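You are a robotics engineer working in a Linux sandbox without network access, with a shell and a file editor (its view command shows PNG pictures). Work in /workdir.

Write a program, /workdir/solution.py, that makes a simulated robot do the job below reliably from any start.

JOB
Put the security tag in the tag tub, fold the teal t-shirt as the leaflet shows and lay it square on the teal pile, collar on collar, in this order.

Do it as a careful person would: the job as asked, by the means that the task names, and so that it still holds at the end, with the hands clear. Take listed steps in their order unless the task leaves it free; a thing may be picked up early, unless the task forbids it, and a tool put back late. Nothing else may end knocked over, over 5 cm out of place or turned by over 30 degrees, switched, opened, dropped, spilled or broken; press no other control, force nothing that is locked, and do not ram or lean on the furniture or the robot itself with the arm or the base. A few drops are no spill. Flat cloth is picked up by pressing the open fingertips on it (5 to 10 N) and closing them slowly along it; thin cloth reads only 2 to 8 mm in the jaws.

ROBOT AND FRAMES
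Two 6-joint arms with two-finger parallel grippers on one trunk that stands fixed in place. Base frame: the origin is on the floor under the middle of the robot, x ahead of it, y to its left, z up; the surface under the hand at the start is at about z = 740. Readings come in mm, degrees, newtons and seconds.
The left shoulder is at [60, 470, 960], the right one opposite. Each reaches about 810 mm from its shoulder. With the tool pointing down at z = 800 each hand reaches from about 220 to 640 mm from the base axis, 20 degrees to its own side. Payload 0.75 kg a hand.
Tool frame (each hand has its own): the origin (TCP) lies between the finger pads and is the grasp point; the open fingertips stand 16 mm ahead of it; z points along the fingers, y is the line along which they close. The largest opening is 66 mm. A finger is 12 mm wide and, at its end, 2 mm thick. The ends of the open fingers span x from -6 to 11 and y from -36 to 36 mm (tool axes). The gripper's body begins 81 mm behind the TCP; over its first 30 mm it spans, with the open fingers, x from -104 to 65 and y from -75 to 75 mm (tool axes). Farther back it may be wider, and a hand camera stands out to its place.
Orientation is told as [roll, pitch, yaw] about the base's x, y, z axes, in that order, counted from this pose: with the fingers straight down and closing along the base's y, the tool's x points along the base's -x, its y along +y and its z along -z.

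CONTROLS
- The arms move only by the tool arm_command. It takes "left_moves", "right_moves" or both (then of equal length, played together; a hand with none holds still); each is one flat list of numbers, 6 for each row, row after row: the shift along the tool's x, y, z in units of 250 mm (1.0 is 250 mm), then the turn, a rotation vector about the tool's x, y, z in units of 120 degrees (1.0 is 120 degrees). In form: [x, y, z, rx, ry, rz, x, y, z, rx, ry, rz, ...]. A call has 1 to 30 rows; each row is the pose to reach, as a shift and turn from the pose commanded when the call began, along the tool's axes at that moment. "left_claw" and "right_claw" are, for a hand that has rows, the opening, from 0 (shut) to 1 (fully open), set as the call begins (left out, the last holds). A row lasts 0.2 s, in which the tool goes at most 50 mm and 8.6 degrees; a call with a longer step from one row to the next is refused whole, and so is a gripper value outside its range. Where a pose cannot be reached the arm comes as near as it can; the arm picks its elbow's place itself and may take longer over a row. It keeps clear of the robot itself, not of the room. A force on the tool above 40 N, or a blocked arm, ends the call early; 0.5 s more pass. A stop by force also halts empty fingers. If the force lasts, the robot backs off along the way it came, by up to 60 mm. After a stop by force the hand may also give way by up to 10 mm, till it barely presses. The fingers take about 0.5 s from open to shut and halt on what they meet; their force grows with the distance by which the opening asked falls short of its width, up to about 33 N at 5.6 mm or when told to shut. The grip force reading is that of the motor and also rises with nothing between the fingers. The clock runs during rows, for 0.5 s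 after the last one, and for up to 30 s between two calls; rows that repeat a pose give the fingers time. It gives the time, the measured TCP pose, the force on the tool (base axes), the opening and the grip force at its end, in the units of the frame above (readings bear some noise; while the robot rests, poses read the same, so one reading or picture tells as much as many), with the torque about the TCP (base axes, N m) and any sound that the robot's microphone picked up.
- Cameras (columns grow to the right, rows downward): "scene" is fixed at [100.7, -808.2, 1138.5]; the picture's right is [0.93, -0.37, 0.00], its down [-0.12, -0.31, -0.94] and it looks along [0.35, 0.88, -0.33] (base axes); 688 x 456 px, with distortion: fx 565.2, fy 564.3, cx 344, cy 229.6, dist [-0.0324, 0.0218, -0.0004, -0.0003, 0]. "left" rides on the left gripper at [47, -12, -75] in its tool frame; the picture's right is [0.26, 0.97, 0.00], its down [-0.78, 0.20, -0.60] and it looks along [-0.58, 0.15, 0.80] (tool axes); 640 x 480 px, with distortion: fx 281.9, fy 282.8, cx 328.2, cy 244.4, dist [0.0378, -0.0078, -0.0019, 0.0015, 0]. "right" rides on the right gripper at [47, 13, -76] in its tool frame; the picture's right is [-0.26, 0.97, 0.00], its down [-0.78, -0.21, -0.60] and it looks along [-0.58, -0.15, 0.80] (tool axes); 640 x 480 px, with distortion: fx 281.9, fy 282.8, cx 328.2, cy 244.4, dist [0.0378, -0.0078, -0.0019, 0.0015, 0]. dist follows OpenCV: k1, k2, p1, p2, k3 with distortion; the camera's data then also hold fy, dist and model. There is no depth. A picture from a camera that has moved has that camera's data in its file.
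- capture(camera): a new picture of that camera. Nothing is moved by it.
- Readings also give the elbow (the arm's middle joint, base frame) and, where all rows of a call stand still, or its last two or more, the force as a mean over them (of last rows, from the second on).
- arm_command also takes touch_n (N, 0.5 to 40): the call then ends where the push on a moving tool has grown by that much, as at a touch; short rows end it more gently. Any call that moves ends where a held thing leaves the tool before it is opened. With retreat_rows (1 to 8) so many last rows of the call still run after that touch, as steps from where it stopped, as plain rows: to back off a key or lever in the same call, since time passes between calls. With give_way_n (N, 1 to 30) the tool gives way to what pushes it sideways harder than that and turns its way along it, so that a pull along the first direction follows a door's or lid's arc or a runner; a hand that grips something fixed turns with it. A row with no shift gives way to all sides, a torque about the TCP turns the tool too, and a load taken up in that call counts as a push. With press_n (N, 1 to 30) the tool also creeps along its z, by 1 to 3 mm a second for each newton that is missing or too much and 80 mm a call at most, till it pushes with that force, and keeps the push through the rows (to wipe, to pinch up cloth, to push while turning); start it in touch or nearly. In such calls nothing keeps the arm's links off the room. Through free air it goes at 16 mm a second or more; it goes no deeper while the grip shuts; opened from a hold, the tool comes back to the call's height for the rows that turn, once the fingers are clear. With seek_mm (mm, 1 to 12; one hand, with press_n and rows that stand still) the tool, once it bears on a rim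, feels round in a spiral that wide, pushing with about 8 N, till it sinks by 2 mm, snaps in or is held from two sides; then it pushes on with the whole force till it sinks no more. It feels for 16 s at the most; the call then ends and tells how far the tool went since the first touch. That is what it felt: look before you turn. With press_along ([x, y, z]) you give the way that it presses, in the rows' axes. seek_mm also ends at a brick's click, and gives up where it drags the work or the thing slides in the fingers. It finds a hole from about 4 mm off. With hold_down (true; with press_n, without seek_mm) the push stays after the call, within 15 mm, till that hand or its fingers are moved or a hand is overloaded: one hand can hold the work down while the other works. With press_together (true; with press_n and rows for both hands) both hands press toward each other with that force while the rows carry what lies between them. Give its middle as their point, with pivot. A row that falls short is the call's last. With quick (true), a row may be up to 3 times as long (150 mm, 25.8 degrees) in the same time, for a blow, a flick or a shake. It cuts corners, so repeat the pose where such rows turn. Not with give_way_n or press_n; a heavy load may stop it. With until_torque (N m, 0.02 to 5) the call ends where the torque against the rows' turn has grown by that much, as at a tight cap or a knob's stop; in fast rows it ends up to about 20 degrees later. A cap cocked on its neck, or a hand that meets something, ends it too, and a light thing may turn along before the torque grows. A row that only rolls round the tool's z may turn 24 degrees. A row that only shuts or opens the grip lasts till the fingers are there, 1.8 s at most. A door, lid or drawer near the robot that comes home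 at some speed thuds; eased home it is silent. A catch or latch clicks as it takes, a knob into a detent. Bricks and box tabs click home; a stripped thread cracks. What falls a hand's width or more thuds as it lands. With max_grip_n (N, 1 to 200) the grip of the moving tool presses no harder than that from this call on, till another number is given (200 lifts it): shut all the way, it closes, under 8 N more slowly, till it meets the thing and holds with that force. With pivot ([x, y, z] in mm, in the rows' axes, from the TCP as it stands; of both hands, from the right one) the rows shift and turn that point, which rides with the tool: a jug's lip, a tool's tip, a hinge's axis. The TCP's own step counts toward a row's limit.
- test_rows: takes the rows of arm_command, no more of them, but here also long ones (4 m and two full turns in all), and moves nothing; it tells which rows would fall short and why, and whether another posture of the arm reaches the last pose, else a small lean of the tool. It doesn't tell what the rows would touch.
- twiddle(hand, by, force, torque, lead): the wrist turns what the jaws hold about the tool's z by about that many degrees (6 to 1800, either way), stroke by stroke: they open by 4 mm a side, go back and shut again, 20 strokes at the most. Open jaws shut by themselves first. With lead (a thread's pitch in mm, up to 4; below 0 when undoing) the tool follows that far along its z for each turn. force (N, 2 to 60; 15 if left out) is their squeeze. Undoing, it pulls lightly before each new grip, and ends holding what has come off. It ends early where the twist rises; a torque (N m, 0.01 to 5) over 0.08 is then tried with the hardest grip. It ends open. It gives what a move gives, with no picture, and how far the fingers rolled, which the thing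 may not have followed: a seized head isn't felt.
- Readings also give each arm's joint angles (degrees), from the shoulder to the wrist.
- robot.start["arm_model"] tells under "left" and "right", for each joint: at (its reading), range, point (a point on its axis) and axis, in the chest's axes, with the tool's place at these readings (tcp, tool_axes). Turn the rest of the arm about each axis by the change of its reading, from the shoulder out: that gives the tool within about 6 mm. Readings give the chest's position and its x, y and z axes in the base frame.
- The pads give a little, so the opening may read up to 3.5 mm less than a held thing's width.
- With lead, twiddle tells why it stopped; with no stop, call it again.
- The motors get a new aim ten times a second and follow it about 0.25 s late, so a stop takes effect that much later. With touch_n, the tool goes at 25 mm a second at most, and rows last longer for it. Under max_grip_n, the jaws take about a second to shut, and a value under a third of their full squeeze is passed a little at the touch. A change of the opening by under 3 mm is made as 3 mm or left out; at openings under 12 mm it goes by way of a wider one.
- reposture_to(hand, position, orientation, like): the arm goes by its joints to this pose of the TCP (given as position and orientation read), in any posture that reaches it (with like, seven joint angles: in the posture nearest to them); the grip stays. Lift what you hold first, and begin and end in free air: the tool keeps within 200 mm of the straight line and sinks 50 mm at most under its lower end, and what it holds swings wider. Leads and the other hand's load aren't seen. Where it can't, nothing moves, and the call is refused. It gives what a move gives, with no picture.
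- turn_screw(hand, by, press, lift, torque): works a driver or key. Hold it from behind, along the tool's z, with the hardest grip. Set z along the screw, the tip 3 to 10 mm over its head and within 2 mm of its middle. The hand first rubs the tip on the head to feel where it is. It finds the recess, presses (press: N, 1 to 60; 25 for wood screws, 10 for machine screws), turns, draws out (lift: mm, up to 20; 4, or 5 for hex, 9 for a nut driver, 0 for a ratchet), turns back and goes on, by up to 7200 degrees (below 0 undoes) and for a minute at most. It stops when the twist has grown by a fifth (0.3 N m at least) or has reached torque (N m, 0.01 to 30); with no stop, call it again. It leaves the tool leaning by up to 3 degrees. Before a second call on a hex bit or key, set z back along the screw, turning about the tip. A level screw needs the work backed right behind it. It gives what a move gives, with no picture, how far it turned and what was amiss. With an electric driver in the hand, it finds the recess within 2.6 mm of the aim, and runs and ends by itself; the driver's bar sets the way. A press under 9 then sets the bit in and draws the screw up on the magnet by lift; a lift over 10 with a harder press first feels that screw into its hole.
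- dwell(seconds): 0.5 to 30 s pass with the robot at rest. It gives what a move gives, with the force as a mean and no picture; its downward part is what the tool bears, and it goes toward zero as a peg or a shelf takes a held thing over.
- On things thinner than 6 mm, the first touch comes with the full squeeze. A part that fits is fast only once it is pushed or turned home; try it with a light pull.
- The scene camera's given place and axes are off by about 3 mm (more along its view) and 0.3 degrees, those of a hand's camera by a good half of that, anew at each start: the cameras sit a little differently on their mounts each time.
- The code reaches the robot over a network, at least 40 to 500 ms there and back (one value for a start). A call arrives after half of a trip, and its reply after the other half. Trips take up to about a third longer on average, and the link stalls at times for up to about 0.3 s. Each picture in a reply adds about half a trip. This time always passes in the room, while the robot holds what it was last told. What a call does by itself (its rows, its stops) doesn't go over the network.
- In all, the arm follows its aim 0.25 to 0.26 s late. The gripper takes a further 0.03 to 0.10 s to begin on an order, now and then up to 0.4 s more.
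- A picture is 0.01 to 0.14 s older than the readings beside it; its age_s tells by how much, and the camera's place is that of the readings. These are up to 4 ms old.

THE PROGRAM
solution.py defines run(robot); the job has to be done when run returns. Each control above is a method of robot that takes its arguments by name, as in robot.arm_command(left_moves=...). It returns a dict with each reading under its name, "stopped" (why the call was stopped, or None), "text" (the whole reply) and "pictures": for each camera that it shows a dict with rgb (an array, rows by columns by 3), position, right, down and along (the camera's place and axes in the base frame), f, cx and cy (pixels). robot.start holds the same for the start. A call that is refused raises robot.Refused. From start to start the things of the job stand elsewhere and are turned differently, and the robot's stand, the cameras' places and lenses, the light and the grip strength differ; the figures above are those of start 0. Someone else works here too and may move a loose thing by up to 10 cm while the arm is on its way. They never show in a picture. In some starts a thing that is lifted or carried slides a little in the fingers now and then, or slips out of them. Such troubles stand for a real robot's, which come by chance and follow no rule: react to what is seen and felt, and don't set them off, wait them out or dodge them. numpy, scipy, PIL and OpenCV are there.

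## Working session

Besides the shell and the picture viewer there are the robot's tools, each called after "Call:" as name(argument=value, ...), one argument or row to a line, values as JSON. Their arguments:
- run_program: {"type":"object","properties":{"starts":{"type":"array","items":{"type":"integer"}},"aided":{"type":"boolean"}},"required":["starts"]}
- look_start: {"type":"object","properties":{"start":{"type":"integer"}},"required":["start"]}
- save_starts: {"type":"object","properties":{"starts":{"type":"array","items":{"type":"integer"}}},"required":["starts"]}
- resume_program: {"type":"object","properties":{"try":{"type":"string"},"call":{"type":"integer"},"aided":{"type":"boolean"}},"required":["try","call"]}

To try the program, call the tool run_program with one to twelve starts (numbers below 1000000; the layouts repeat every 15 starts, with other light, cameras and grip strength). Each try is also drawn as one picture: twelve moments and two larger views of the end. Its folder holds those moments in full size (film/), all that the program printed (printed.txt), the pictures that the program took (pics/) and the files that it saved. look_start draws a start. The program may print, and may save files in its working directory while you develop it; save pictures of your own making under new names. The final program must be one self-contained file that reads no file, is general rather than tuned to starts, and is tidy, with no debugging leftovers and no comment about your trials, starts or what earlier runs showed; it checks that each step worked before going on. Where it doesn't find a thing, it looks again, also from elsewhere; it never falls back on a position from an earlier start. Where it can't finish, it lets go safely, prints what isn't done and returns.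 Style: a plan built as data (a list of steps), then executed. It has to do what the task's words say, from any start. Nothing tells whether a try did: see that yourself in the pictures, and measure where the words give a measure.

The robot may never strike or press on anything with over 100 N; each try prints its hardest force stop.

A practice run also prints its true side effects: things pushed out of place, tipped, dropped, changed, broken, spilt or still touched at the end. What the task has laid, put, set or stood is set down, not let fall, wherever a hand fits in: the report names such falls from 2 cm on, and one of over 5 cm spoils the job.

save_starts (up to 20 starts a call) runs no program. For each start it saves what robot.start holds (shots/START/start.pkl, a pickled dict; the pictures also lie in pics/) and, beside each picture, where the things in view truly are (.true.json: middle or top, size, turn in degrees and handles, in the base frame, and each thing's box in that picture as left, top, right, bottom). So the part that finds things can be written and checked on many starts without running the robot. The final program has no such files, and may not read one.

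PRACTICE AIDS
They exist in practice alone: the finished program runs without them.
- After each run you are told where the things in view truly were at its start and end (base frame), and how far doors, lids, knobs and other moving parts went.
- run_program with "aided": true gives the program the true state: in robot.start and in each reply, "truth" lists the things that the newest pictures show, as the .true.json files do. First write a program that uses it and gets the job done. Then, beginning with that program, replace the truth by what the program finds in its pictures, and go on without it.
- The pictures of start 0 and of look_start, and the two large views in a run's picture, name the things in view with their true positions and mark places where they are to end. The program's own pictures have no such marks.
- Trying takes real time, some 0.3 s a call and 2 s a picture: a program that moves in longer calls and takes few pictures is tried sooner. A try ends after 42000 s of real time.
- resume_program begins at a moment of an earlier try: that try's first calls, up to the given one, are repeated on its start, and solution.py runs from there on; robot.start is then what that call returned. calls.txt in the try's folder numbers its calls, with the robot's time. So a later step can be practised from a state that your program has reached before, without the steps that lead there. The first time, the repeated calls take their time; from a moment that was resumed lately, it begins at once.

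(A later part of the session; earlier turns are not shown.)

View /workdir/dev/z.png

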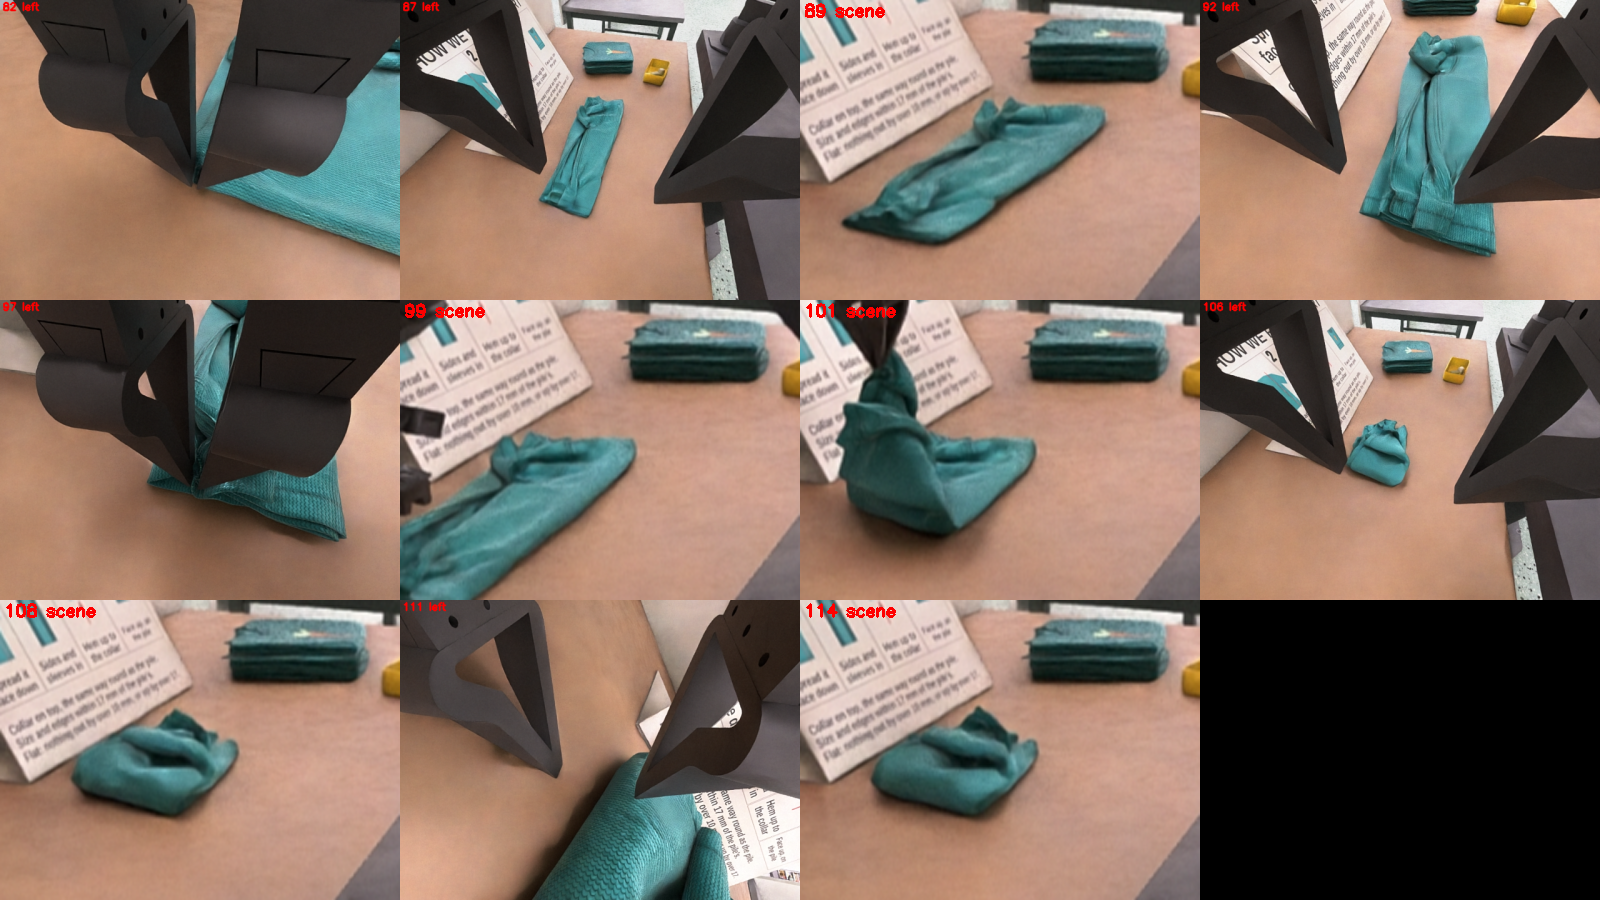

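```bash
cd /workdir; ls; ls dev; wc -l dev/*.py; cat dev/p0.py dev/p1.py
```

```text
dev
pics
runs
shots
solution.py
start0
b.sh
ba0.pkl
ba0.py
ba1.py
c1.py
c2.py
c3.pkl
c3.py
c4.py
camerr.py
col.py
e1.py
e2.py
e3.py
e4.py
e5.py
e6.py
fake.py
geo.py
kin.py
lag.py
lag2.py
lib0.py
m0.png
m1.png
m2.png
m3.png
m4.png
mont.py
o.py
o2.py
o3.py
off.py
p0.py
p1.py
p2.py
p3.py
p4.py
r1.py
r2.py
r3.py
r4.py
r5.py
r6.py
r7.py
seg.py
sheet.py
spy.py
t1.py
tpl.py
tr.py
y.png
z.png
z.py
   53 dev/ba0.py
   40 dev/ba1.py
   22 dev/c1.py
   10 dev/c2.py
   31 dev/c3.py
   11 dev/c4.py
   19 dev/camerr.py
   15 dev/col.py
   34 dev/e1.py
   26 dev/e2.py
   27 dev/e3.py
   20 dev/e4.py
   63 dev/e5.py
  215 dev/e6.py
   48 dev/fake.py
   20 dev/geo.py
   29 dev/kin.py
   24 dev/lag.py
   14 dev/lag2.py
  104 dev/lib0.py
   14 dev/mont.py
   15 dev/o.py
   14 dev/o2.py
   16 dev/o3.py
   59 dev/off.py
   11 dev/p0.py
  221 dev/p1.py
  213 dev/p2.py
   32 dev/p3.py
  102 dev/p4.py
    8 dev/r1.py
   11 dev/r2.py
    7 dev/r3.py
   12 dev/r4.py
   13 dev/r5.py
   14 dev/r6.py
    9 dev/r7.py
   30 dev/seg.py
   17 dev/sheet.py
   30 dev/spy.py
   13 dev/t1.py
    5 dev/tpl.py
   13 dev/tr.py
   11 dev/z.py
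 1715 total
"""Puts the security tag in its tub, folds the teal t-shirt and lays it on the teal pile."""
import cv2
import numpy as np
from scipy.linalg import block_diag

SIDES = ("left", "right")
TABLE = 740.0


class Trouble(Exception):
    """A step did not work."""


# ---------------------------------------------------------------- geometry

def rotation(vector):
    """Matrix of a rotation vector given in degrees."""
    return cv2.Rodrigues(np.radians(np.asarray(vector, float)))[0]


def rotation_vector(matrix):
    return np.degrees(cv2.Rodrigues(matrix)[0].ravel())


def about_y(angle):
    return rotation([0, angle, 0])


def about_z(angle):
    return rotation([0, 0, angle])


def heading(angle):
    return np.array([np.cos(np.radians(angle)), np.sin(np.radians(angle))])


def bearing(vector):
    return np.degrees(np.arctan2(vector[1], vector[0]))


def wrap(angle, middle=0.0, period=360.0):
    """The equivalent of an angle that is nearest to middle."""
    return (angle - middle + period / 2) % period - period / 2 + middle


def placed(points, pose):
    """Points of a thing's own frame, with the thing at pose (x, y, turn)."""
    points = np.array(points, float)
    points[..., :2] = points[..., :2] @ about_z(pose[2])[:2, :2].T + pose[:2]
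    return points


# ---------------------------------------------------------------- arms

DOWN = np.diag([-1.0, 1.0, -1.0])
UPPER_ARM, FOREARM, HAND, FINGERTIP, OPENING = 305.9, 300.0, 200.0, 16.0, 66.0
JOINT_FRICTION = np.array([0.2, 0.5, 0.5, 0.1, 0.15, 0.27])  # degrees that each joint trails by


def way(xy, z, yaw, lean=(0.0, 0.0)):
    """A waypoint: fingertips, yaw, and the degrees that the fingers lean toward x and y."""
    return np.array([xy[0], xy[1], z, yaw, lean[0], lean[1]], float)


def raised(point, by):
    return point + [0, 0, by, 0, 0, 0]


class Arm:
    """Kinematics of one arm, and what has been learnt about its errors."""

    def __init__(self, side, reading):
        self.side = side
        self.shoulder = np.array([60.0, 470.0 if side == "left" else -470.0, 960.0])
        self.offsets = np.zeros(6)  # true joint angles less those read
        self.play = np.zeros(6)  # from -1 to 1: the way that each joint last moved
        self.trim = np.zeros(6)  # shift and turn added to every command
        self.command = self.read(reading)
        self.aim = self.waypoint(reading)
        self.angles = self.joints(*self.command)

    def read(self, reading):
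        roll, pitch, yaw = reading[self.side + "_orientation"]
        axes = about_z(yaw) @ about_y(pitch) @ rotation([roll, 0, 0]) @ DOWN
        return np.array(reading[self.side + "_position"], float), axes

    def joints(self, position, axes):
        wrist = position - HAND * axes[:, 2] - self.shoulder
        span = np.linalg.norm(wrist)
        slope = np.arctan2(np.hypot(*wrist[:2]), wrist[2])
        corner = [np.arccos(min(1.0, (a * a + span * span - b * b) / (2 * a * span)))
                  for a, b in ((UPPER_ARM, FOREARM), (FOREARM, UPPER_ARM))]
        upper, fore = np.degrees([slope - corner[0], slope + corner[1]])
        m = (about_z(bearing(wrist)) @ about_y(fore)).T @ axes
        return np.array([bearing(wrist), upper, fore - upper, bearing(m[:2, 2]),
                         np.degrees(np.arccos(np.clip(m[2, 2], -1, 1))), bearing([-m[2, 0], m[2, 1]])])

    def pose(self, q):
        upper = about_z(q[0]) @ about_y(q[1])
        fore = upper @ about_y(q[2])
        axes = fore @ about_z(q[3]) @ about_y(q[4]) @ about_z(q[5])
        return self.shoulder + UPPER_ARM * upper[:, 2] + FOREARM * fore[:, 2] + HAND * axes[:, 2], axes

    def waypoint(self, reading):
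        """Where the fingertips truly are."""
        position, axes = self.pose(self.joints(*self.read(reading)) + self.offsets)
        fingers = axes[:, 2]
        lean = heading(bearing(fingers)) * np.degrees(np.arccos(np.clip(-fingers[2], -1, 1)))
        upright = rotation([-lean[1], lean[0], 0]) @ axes
        tip = position + FINGERTIP * fingers
        yaw = wrap(bearing(-upright[:2, 0]), bearing(tip - self.shoulder))
        return way(tip, tip[2], yaw, lean)

    def angles_at(self, point):
        """Joint readings that put the fingertips at a waypoint."""
        axes = rotation([point[5], -point[4], 0]) @ about_z(point[3]) @ DOWN
        return self.joints(point[:3] - FINGERTIP * axes[:, 2], axes) - self.offsets

    def offsets_prior(self):
        """Inverse covariance of the offsets: they turn the hand by degrees, yet shift it by little."""
        q = self.angles_at(way((400, self.shoulder[1] / 2), TABLE + 40, 0))
        shifts = np.array([self.pose(q + change)[0] - self.pose(q)[0] for change in np.eye(6)])
        return np.diag(np.array([1.0, 0.7, 0.7, 2.5, 2.0, 2.5]) ** -2) + shifts @ shifts.T / 2.5 ** 2

    def reaches(self, point):
        q = self.angles_at(point)
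        return q[1] < 78 and q[2] > 24 and q[4] < 122

    def within_reach(self, point, direction=None):
        """The waypoint with the least lean added, outward if not told, that the arm needs."""
        if self.reaches(point):
            return point
        if direction is None:
            direction = bearing(point[:3] - self.shoulder)
        lean = np.r_[0, 0, 0, 0, heading(direction)]
        enough = next((t for t in range(6, 61, 6) if self.reaches(point + t * lean)), None)
        if enough is None:
            raise Trouble(f"the {self.side} hand cannot reach {point[:3].round()}")
        for step in (3.0, 1.5, 0.75, 0.4):
            if self.reaches(point + (enough - step) * lean):
                enough -= step
        return point + enough * lean

    def leaning(self, point, direction, wanted):
        """The waypoint leaning toward a bearing by as much of wanted as keeps the wrist from straightening."""
        step = np.r_[0, 0, 0, 0, heading(direction)]
        for _ in range(int(wanted)):
            q = self.angles_at(point + step)
            if q[4] < 22 or abs(q[3]) > 80:
                break
            point = point + step
        return point

    def lead(self, point):
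        """The pose to command next so that the arm, for all its friction, gets to a waypoint."""
        q = self.angles_at(self.within_reach(point))
        self.play = np.clip(self.play + (q - self.angles) / 0.15, -1, 1)
        self.angles, self.aim = q, point
        position, axes = self.pose(q + JOINT_FRICTION * self.play)
        return position + self.trim[:3], rotation(self.trim[3:]) @ axes

    def rows(self, poses):
        """The poses as rows of one call."""
        (position, axes), self.command = self.command, poses[-1]
        return [float(value) for p, a in poses
                for value in np.r_[axes.T @ (p - position) / 250, rotation_vector(axes.T @ a) / 120]]

    def miss(self, reading):
        """Shift and turn from where the hand rests to where it should."""
        (position, axes), (wanted, wanted_axes) = self.read(reading), self.pose(self.angles)
        return np.r_[wanted - position, rotation_vector(wanted_axes @ axes.T)]

    def resume(self, reading):
        """Takes the place where a call left the hand as the one that was commanded."""
        self.angles = self.joints(*self.read(reading))
        self.command = self.lead(self.waypoint(reading))


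class Hands:
    """Moves both arms through waypoints."""

    def __init__(self, robot):
        self.robot = robot
        self.reading = dict(robot.start)
        self.arms = {side: Arm(side, robot.start) for side in SIDES}

    def aim(self, side):
        return self.arms[side].aim.copy()

    def width(self, side):
        return self.reading[side + "_grip_width"]

    def send(self, paths, opening=None, **options):
        for side, poses in paths.items():
            options[side + "_moves"] = self.arms[side].rows(poses)
            if opening is not None:
                options[side + "_claw"] = (opening[side] if isinstance(opening, dict) else opening) / OPENING
        reply = self.robot.arm_command(**options)
        self.reading.update(reply)
        cut_short = reply["stopped"] or ("out of reach" in reply["text"] and "a pose is out of reach")
        if cut_short:
            for side in paths:
                self.arms[side].resume(reply)
            raise Trouble(f"a move ended early: {cut_short}")

    def follow(self, routes, step=42.0, **options):
        """Plays routes of equally many waypoints together, in rows of at most step mm."""
        legs = np.array([[self.arms[side].aim, *points] for side, points in routes.items()])
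        change = np.diff(legs, axis=1)
        cuts = np.maximum(np.linalg.norm(change[..., :3], axis=2) / 5, np.linalg.norm(change[..., 3:], axis=2)).max(axis=0)
        fine = [legs[:, leg] + share * change[:, leg]
                for leg, count in enumerate(cuts) for share in np.linspace(0, 1, int(count) + 2)[1:]]
        poses = [[self.arms[side].lead(point) for side, point in zip(routes, points)] for points in fine]
        rows = [[self.arms[side].command for side in routes]]
        for now, after in zip(poses, poses[1:]):
            if any(np.linalg.norm(p - q) > step or np.linalg.norm(rotation_vector(a.T @ b)) > 8
                   for (p, a), (q, b) in zip(rows[-1], after)):
                rows.append(now)
        rows.append(poses[-1])
        for first in range(1, len(rows), 30):
            self.send(dict(zip(routes, zip(*rows[first:first + 30]))), **options)

    def go(self, targets, **options):
        self.follow({side: [point] for side, point in targets.items()}, **options)

    def stay(self, sides, rows=1, **options):
        self.send({side: [self.arms[side].command] * rows for side in sides}, **options)

    def settle(self, sides):
        """In free air: adds what the hands miss their aims by to the commands that follow."""
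        for side in sides:
            self.arms[side].trim += self.arms[side].miss(self.reading)
```

```bash
cd /workdir; cat dev/p2.py dev/p3.py dev/p4.py
```

```text
# ---------------------------------------------------------------- seeing

class View:
    """One picture, sorted into the colours of the table and of the things on it."""

    def __init__(self, picture, mount, arm=None, reading=None):
        self.mount, self.arm = mount, arm
        self.position = np.array(picture["position"], float)
        self.axes = np.array([picture["right"], picture["down"], picture["along"]], float).T
        self.matrix = np.array([[picture["f"], 0, picture["cx"]], [0, picture["fy"], picture["cy"]], [0, 0, 1]])
        self.distortion = np.array(picture["dist"], float)
        self.angles = arm.joints(*arm.read(reading)) if arm else None
        self.found = {}
        image = np.log(cv2.GaussianBlur(picture["rgb"].astype(np.float32), (0, 0), 0.8) + 6)
        red, green, blue = np.moveaxis(image, 2, 0)
        brown = (red - green > 0.08) & (red - green < 0.45) & (green - blue > 0) & (green - blue < 0.45) & (red > 4.5)
        brown &= np.abs(red - 2 * green + blue) < 0.2
        red, green, blue = np.moveaxis(image - (np.median(image[brown], axis=0) if brown.any() else 0), 2, 0)
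        cool, yellow = (green + blue) / 2 - red, green - blue
        self.levels = {"teal": cool, "yellow": yellow, "white": cool}
        masks = {"table": (np.abs(cool) < 0.16) & (np.abs(yellow) < 0.17) & (green > -0.75),
                 "teal": (cool > 0.6) & (yellow < 0) & (yellow > -0.5) & (green > -0.8),
                 "yellow": (yellow > 0.35) & (green - red > -0.15) & (green - red < 0.25) & (green > -0.6),
                 "white": (cool > 0.19) & (cool < 0.6) & (yellow < -0.08) & (green > -0.5),
                 "pale": (cool > 0.15) & (cool < 0.6) & (green > 0.15),
                 "orange": (cool < -0.1) & (red > 0)}
        self.masks = {name: cv2.morphologyEx(mask.astype(np.uint8), cv2.MORPH_OPEN, np.ones((3, 3)))
                      for name, mask in masks.items()}

    def frame(self):
        """The camera's place and axes, corrected by the calibration."""
        position, axes = self.position + self.axes @ self.mount[:3], self.axes @ rotation(self.mount[3:])
        if self.arm is None:
            return position, axes
        (read, read_axes), (true, true_axes) = self.arm.pose(self.angles), self.arm.pose(self.angles + self.arm.offsets)
        turn = true_axes @ read_axes.T
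        return true + turn @ (position - read), turn @ axes

    def sample(self, name, points):
        """A colour's mask at points of the room; 0 outside the picture."""
        position, axes = self.frame()
        x, y, z = np.moveaxis((points - position) @ axes, -1, 0)
        x, y = x / np.maximum(z, 1), y / np.maximum(z, 1)
        square = np.minimum(x * x + y * y, 3)
        k1, k2, p1, p2, _ = self.distortion
        scale = 1 + k1 * square + k2 * square ** 2
        column = self.matrix[0, 0] * (x * scale + 2 * p1 * x * y + p2 * (square + 2 * x * x)) + self.matrix[0, 2]
        row = self.matrix[1, 1] * (y * scale + 2 * p2 * x * y + p1 * (square + 2 * y * y)) + self.matrix[1, 2]
        return pick(self.masks[name], np.stack([column, row], -1)).astype(np.float32)

    def edges(self, colour):
        """Where a colour borders on what it lies on: rays (x/z, y/z) and outward directions."""
        if colour not in self.found:
            mask, level = self.masks[colour], self.levels[colour]
            contours = cv2.findContours(mask, cv2.RETR_LIST, cv2.CHAIN_APPROX_NONE)[0]
            spots = np.vstack([c[::4, 0] for c in contours if len(c) > 16] + [[[0, 0]]])
            soft = cv2.GaussianBlur(mask.astype(np.float32), (0, 0), 2.0)
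            outward = -np.stack([cv2.Sobel(soft, cv2.CV_32F, *d)[spots[:, 1], spots[:, 0]] for d in ((1, 0), (0, 1))], 1)
            outward /= np.linalg.norm(outward, axis=1, keepdims=True) + 1e-9
            across = spots[:, None] + outward[:, None] * np.arange(-2.5, 6.6, 0.5)[:, None]
            ground = self.masks["table"] | self.masks["teal"] & ~mask
            clean = (pick(mask, across[:, :1]) * pick(ground, across[:, -3:])).all(axis=1)
            profile = pick(np.exp(-level), across, cv2.INTER_LINEAR)
            inside = np.clip((profile - profile[:, -1:]) / (profile[:, :1] - profile[:, -1:] + 1e-6), 0, 1)
            pixels = spots + outward * (inside.sum(axis=1, keepdims=True) / 2 - 2.75)
            rays = cv2.undistortPoints(pixels[:, None], self.matrix, self.distortion)[:, 0]
            self.found[colour] = rays[clean], outward[clean]
        return self.found[colour]


def pick(image, pixels, mode=cv2.INTER_NEAREST):
    pixels = np.clip(pixels, -9, 9999).astype(np.float32)
    return cv2.remap(image, pixels[..., 0], pixels[..., 1], mode)


class Shape:
    """A thing's model: flat outline or convex solid, at a pose that the pictures refine."""

    def __init__(self, colour, points, pose, solid=True, play=()):
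        """play: (shifts of the points for one unit, likely units) for each way the shape may vary."""
        self.colour, self.base, self.solid = colour, np.array(points, float), solid
        self.modes = np.array([mode for mode, _ in play]).reshape(len(play), *self.base.shape)
        self.values = np.r_[pose, np.zeros(len(play))]
        self.spread = np.r_[60.0, 60.0, 25.0, [spread for _, spread in play]]
        self.support = 0.0

    @property
    def pose(self):
        return self.values[:3]

    def own_points(self):
        return self.base + np.tensordot(self.values[3:], self.modes, 1)

    def points(self):
        return placed(self.own_points(), self.pose)

    def match(self, view, limit):
        """Pairs a view's edges with sides of the silhouette: rays, ends of the sides, and noise."""
        position, axes = view.frame()
        seen = (self.points() - position) @ axes
        ahead = np.flatnonzero(seen[:, 2] > 15)
        flat = seen[:, :2] / np.maximum(seen[:, 2:], 15)
        if self.solid and len(ahead) > 2:
            first = ahead[cv2.convexHull(flat[ahead].astype(np.float32), clockwise=True, returnPoints=False).ravel()]
            second = np.roll(first, -1)
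        else:
            first = ahead[np.isin((ahead + 1) % len(seen), ahead)]
            second = (first + 1) % len(seen)
        rays, outward = view.edges(self.colour)
        if not len(first) or not len(rays):
            return rays[:0], first[:0], second[:0], np.zeros(0)
        side = flat[second] - flat[first]
        length = np.linalg.norm(side, axis=1) + 1e-9
        to = rays[:, None] - flat[first]
        share = np.clip((to * side).sum(axis=2) / length ** 2, 0, 1)
        depth = 1 / ((1 - share) / seen[first, 2] + share / seen[second, 2])
        gap = np.linalg.norm(to - share[..., None] * side, axis=2) * depth
        gap[outward @ (side[:, ::-1] * [-1, 1]).T < 0.7 * length] = np.inf
        index, nearest = np.arange(len(rays)), gap.argmin(axis=1)
        keep = gap[index, nearest] < limit
        noise = np.hypot(0.7 / view.matrix[0, 0], 1.5 / depth[index, nearest])
        return rays[keep], first[nearest][keep], second[nearest][keep], noise[keep]


def fit(shapes, views, calibration=(), limits=(45, 30, 20, 12, 8, 6, 5)):
    """Fits shapes, and the given calibration values, to the edges in the views.

    calibration lists (array, inverse covariance about zero); the arrays are changed in place.
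    """
    blocks = [(shape.values, np.diag(shape.spread ** -2)) for shape in shapes] + list(calibration)
    prior = block_diag(*[matrix for _, matrix in blocks])
    expected = np.concatenate([np.r_[shape.pose, np.zeros(len(shape.modes))] for shape in shapes]
                              + [np.zeros(len(array)) for array, _ in calibration])

    def errors(pairs):
        frames = {view: view.frame() for view in views}
        points = {shape: shape.points() for shape in shapes}
        found = []
        for (shape, view), (rays, first, second, noise) in pairs.items():
            seen = (points[shape] - frames[view][0]) @ frames[view][1]
            plane = np.cross(seen[first], seen[second])
            found.append(((plane[:, :2] * rays).sum(axis=1) + plane[:, 2]) / np.hypot(*plane[:, :2].T) / noise)
        return np.concatenate(found)

    for limit in limits:
        pairs = {(shape, view): shape.match(view, limit) for shape in shapes for view in views}
        error, slopes = errors(pairs), []
        for array, _ in blocks:
            for k in range(len(array)):
                array[k] += 0.01
                slopes.append((errors(pairs) - error) / 0.01)
                array[k] -= 0.01
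        slopes, now, change = np.array(slopes).T, np.concatenate([a for a, _ in blocks]), np.zeros(len(prior))
        for _ in range(4):
            weighted = slopes.T * 0.15 / ((limit / 5) ** 2 + (error + slopes @ change) ** 2)
            change = np.linalg.solve(weighted @ slopes + prior, prior @ (expected - now) - weighted @ error)
        for array, _ in blocks:
            array += change[:len(array)]
            change = change[len(array):]
    for shape in shapes:
        shape.support = sum(len(shape.match(view, limits[-1])[0]) for view in views)


CELL = 4.0
MAP_CORNER = np.array([120.0, -760.0])
MAP = np.stack(np.meshgrid(np.arange(120, 860, CELL), np.arange(-760, 760, CELL)), -1)


def evidence(views, colour, z):
    """A map of the table at height z: near 1 where the views show a colour, near -1 where they don't."""
    points = np.dstack([MAP, np.full(MAP.shape[:2], z)])
    present = sum(view.sample(colour, points) for view in views)
    absent = sum(view.sample(name, points) for view in views for name in ("table", "teal") if name != colour)
    return (present - absent) / (present + absent + 0.5)


def footprint(points, margin=0.0, corner=MAP_CORNER, size=MAP.shape[:2], solid=False):
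    """The cells of a map that an outline covers."""
    cells = np.zeros(size, np.uint8)
    outline = np.round((np.asarray(points)[:, :2] - corner) / CELL * 16).astype(np.int32)
    outline = cv2.convexHull(outline) if solid else outline
    cv2.fillPoly(cells, [outline], 1, shift=4)
    if margin:
        cv2.polylines(cells, [outline], True, 1, int(2 * margin / CELL), shift=4)
    return cells.astype(np.float32)


def search(chart, points, turns, solid=True):
    """The pose at which an outline best fits a map, and a score of 1 for a full fit."""
    half = int(np.linalg.norm(np.asarray(points)[:, :2], axis=1).max() / CELL) + 9
    best = np.zeros(3), -1.0
    for turn in turns:
        inner, near, outer = (footprint(placed(points, [0, 0, turn]), margin, -half * CELL, (2 * half + 1,) * 2, solid)
                              for margin in (0, 10, 26))
        pattern = inner / inner.sum() - (outer - near) / (outer - near).sum()
        _, score, _, cell = cv2.minMaxLoc(cv2.filter2D(chart, -1, pattern / 2, borderType=cv2.BORDER_CONSTANT))
        if score > best[1]:
            best = np.r_[MAP_CORNER + CELL * np.array(cell), turn], score
    return best


def rounded_box(length, width, radius, levels):
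    """Points on a box with round corners; levels lists (z, inset)."""
    return np.array([[*(np.sign(heading(corner + 45)) * (np.array([length, width]) / 2 - radius - inset)
                        + radius * heading(corner + turn)), z]
                     for z, inset in levels for corner in (0, 90, 180, 270) for turn in (0, 45, 90)])


def stretches(points, spread):
    """Play in a shape's length and width, in mm."""
    return [(np.outer(np.sign(points[:, axis]) / 2, np.eye(3)[axis]), spread) for axis in (0, 1)]


# ---------------------------------------------------------------- the things

# The shirt's own frame: x toward the collar, the origin midway between the tips of the sleeves.
# It comes face up, with the hem thrown slantwise over the chest.
RUMPLED = [(-87, 204, 742), (-73, 167, 742), (-125, 168, 743), (-180, 169, 744), (-248, 213, 746), (-276, 171, 750),
           (-232, 88, 750), (-190, 6, 750), (-146, -80, 750), (-101, -163, 749), (-76, -167, 742), (-87, -204, 742),
           (1, -262, 742), (37, -207, 742), (68, -151, 742), (109, -52, 742), (100, -35, 742), (95, 0, 742),
           (100, 35, 742), (109, 52, 742), (68, 151, 742), (37, 207, 742), (1, 262, 742)]
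THROWN_CORNER = (26, 26, 747)
COLLAR = [(109, -52, 742), (100, -35, 742), (95, 0, 742), (100, 35, 742), (109, 52, 742)]
OPEN_SIDE = [(68, 151, 742), (37, 207, 742), (1, 262, 742), (-87, 204, 742), (-74, 167, 742), (-200, 168, 742),
             (-335, 168, 742)]
FOLDED_SIDE = [(92, 94, 746), (-20, 94, 747), (-120, 94, 747), (-230, 94, 747), (-335, 94, 746)]
PACKET_SIDE = [(92, 94, 748), (-10, 94, 750), (-112, 90, 750), (-120, 45, 750)]
PILE = [(x, side * y, z) for side in (1, -1) for x, y, z in [
    (-117, 0, 746), (-114, 62, 746), (-106, 83, 746), (20, 91, 746), (90, 93, 746), (112, 53, 746),
    (-111, 0, 795), (-108, 60, 795), (-102, 84, 795), (20, 92, 795), (87, 90, 795), (98, 53, 795)]]
TUB = rounded_box(131, 81, 8, [(741, 3), (780, 0)])
TAG = np.vstack([rounded_box(60, 22, 6, [(741, 0), (750, 0)]), rounded_box(24, 24, 11, [(752, 0), (763, 4)]) + [18, 0, 0]])


def outline(near, far):
    """The outline of the shirt face down, from its two sides, each listed from the collar on."""
    middle = (np.array(near[-1]) + far[-1]) * [0.5, 0, 0.5]
    return np.vstack([COLLAR, far, middle, np.array(near[::-1]) * [1, -1, 1]])


def supple(points, spread):
    """Play in each corner of an outline, in mm."""
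    return [(np.outer(corner, axis), spread) for corner in np.eye(len(points)) for axis in np.eye(3)[:2]]


class Cell:
    """The robot, and what it knows of the table."""

    def __init__(self, robot):
        self.robot = robot
        self.hands = Hands(robot)
        self.arms = self.hands.arms
        self.mounts = {camera: np.zeros(6) for camera in (*SIDES, "scene")}
        self.views = self.take_in(robot.start)
        self.shirt = self.pile = self.tub = self.tag = None

    def take_in(self, reply):
        return [View(picture, self.mounts[camera], self.arms.get(camera), self.hands.reading)
                for camera, picture in reply["pictures"].items()]

    def look(self, *cameras):
        return [view for camera in cameras for view in self.take_in(self.robot.capture(camera=camera))]

    def look_from(self, posts):
        self.hands.go(posts, opening=OPENING)
        return self.look(*posts)

    def calibration(self):
        mount = np.diag(np.array([1.5, 1.5, 1.5, 0.15, 0.15, 0.15]) ** -2)
        return ([(arm.offsets, arm.offsets_prior()) for arm in self.arms.values()]
                + [(values, mount if camera in SIDES else mount / 3) for camera, values in self.mounts.items()])


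def find(views, colour, points, z, turns, least, mask=1.0, solid=True):
    """The shape of a thing that the views show, or None."""
    pose, score = search(evidence(views, colour, z) * mask, points, turns, solid)
    return Shape(colour, points, pose, solid) if score >= least else None


SURVEY = [{"left": way((260, 200), 1115, 0), "right": way((260, -260), 1115, 0)},
          {"left": way((400, 330), 1100, -80), "right": way((400, -330), 1100, 80)}]


def survey(cell):
    for posts in SURVEY:
        cell.views += cell.look_from(posts)
    views = cell.views
    cell.shirt = find(views, "teal", RUMPLED, 744, range(-180, 180, 5), 0.5, solid=False)
    fit([cell.shirt], views, cell.calibration(), (70, 50, 35, 25, 15, 10))
    cell.pile = find(views, "teal", PILE, 780, range(-45, 46, 6), 0.5, 1 - footprint(cell.shirt.points(), 20))
    cell.tub = find(views, "yellow", TUB, 760, range(-90, 90, 10), 0.4)
    fit([cell.shirt, cell.pile, cell.tub], views, cell.calibration(), (25, 15, 10, 7, 5))
    cell.tag = find_tag(views)


def find_tag(views, mask=1.0):
    found = find(views, "white", TAG, 750, range(-90, 90, 15), 0.4, mask)
    if found is None:
        return None
    both = [Shape("white", TAG, found.pose + [0, 0, turn]) for turn in (0, 180)]
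    for shape in both:
        fit([shape], views, limits=(12, 8, 5, 4, 1.5))
    return max(both, key=lambda shape: shape.support)


def free_spot(cell, views):
    """A bare place on the table that both hands reach."""
    bare = evidence(views, "teal", TABLE + 2) < -0.5
    room = cv2.distanceTransform(bare.astype(np.uint8), cv2.DIST_L2, 5) * CELL
    for arm in cell.arms.values():
        room[np.linalg.norm(MAP - arm.shoulder[:2], axis=2) > 580] = 0
    room[MAP[..., 0] < 280] = 0
    return MAP.reshape(-1, 2)[room.argmax()]


def move_tag(cell):
    hands = cell.hands
    spot = free_spot(cell, cell.views)
    note('tag', cell.tag.pose, 'spot', spot)
    for side in SIDES:
        yaw = wrap(cell.tag.pose[2], -30 if side == "left" else 20, 180)
        hands.go({side: way(cell.tag.pose, TABLE + 90, yaw)}, opening=OPENING)
        views = cell.look(side)
        cell.tag = find_tag(views, footprint([cell.tag.pose, cell.tag.pose], 150))
        note('tag', cell.tag.pose, cell.tag.support)
        yaw = wrap(cell.tag.pose[2], yaw, 180)
        grip = way(placed([3, 0], cell.tag.pose), TABLE + 4, yaw)
        hands.go({side: raised(grip, 35)}, opening=46)
        hands.settle([side])
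        hands.go({side: grip}, step=20)
        hands.stay([side], opening=0)
        if side == "left":
            goal = way(spot, TABLE + 5, 0)
            hands.follow({side: [raised(grip, 32), raised(goal, 32)]})
        else:
            across = wrap(cell.tub.pose[2] + 90, 0, 180)
            goal = way(cell.tub.pose, TABLE + 10, across - 40 * np.sign(across), (-max(0, 280 - cell.tub.pose[0]) / 3, 0))
            hands.follow({side: [raised(grip, 50), raised(goal, 45)]})
            cell.look(side)
        hands.settle([side])
        hands.go({side: goal}, step=20)
        hands.stay([side], opening=hands.width(side) + 9)
        hands.go({side: raised(goal, 90)})
        cell.tag.values[:3] = [*spot, cell.tag.pose[2] - yaw]
        cell.look_from({side: way((400, 300 if side == "left" else -250), 1000, -70 if side == "left" else 0)})
```

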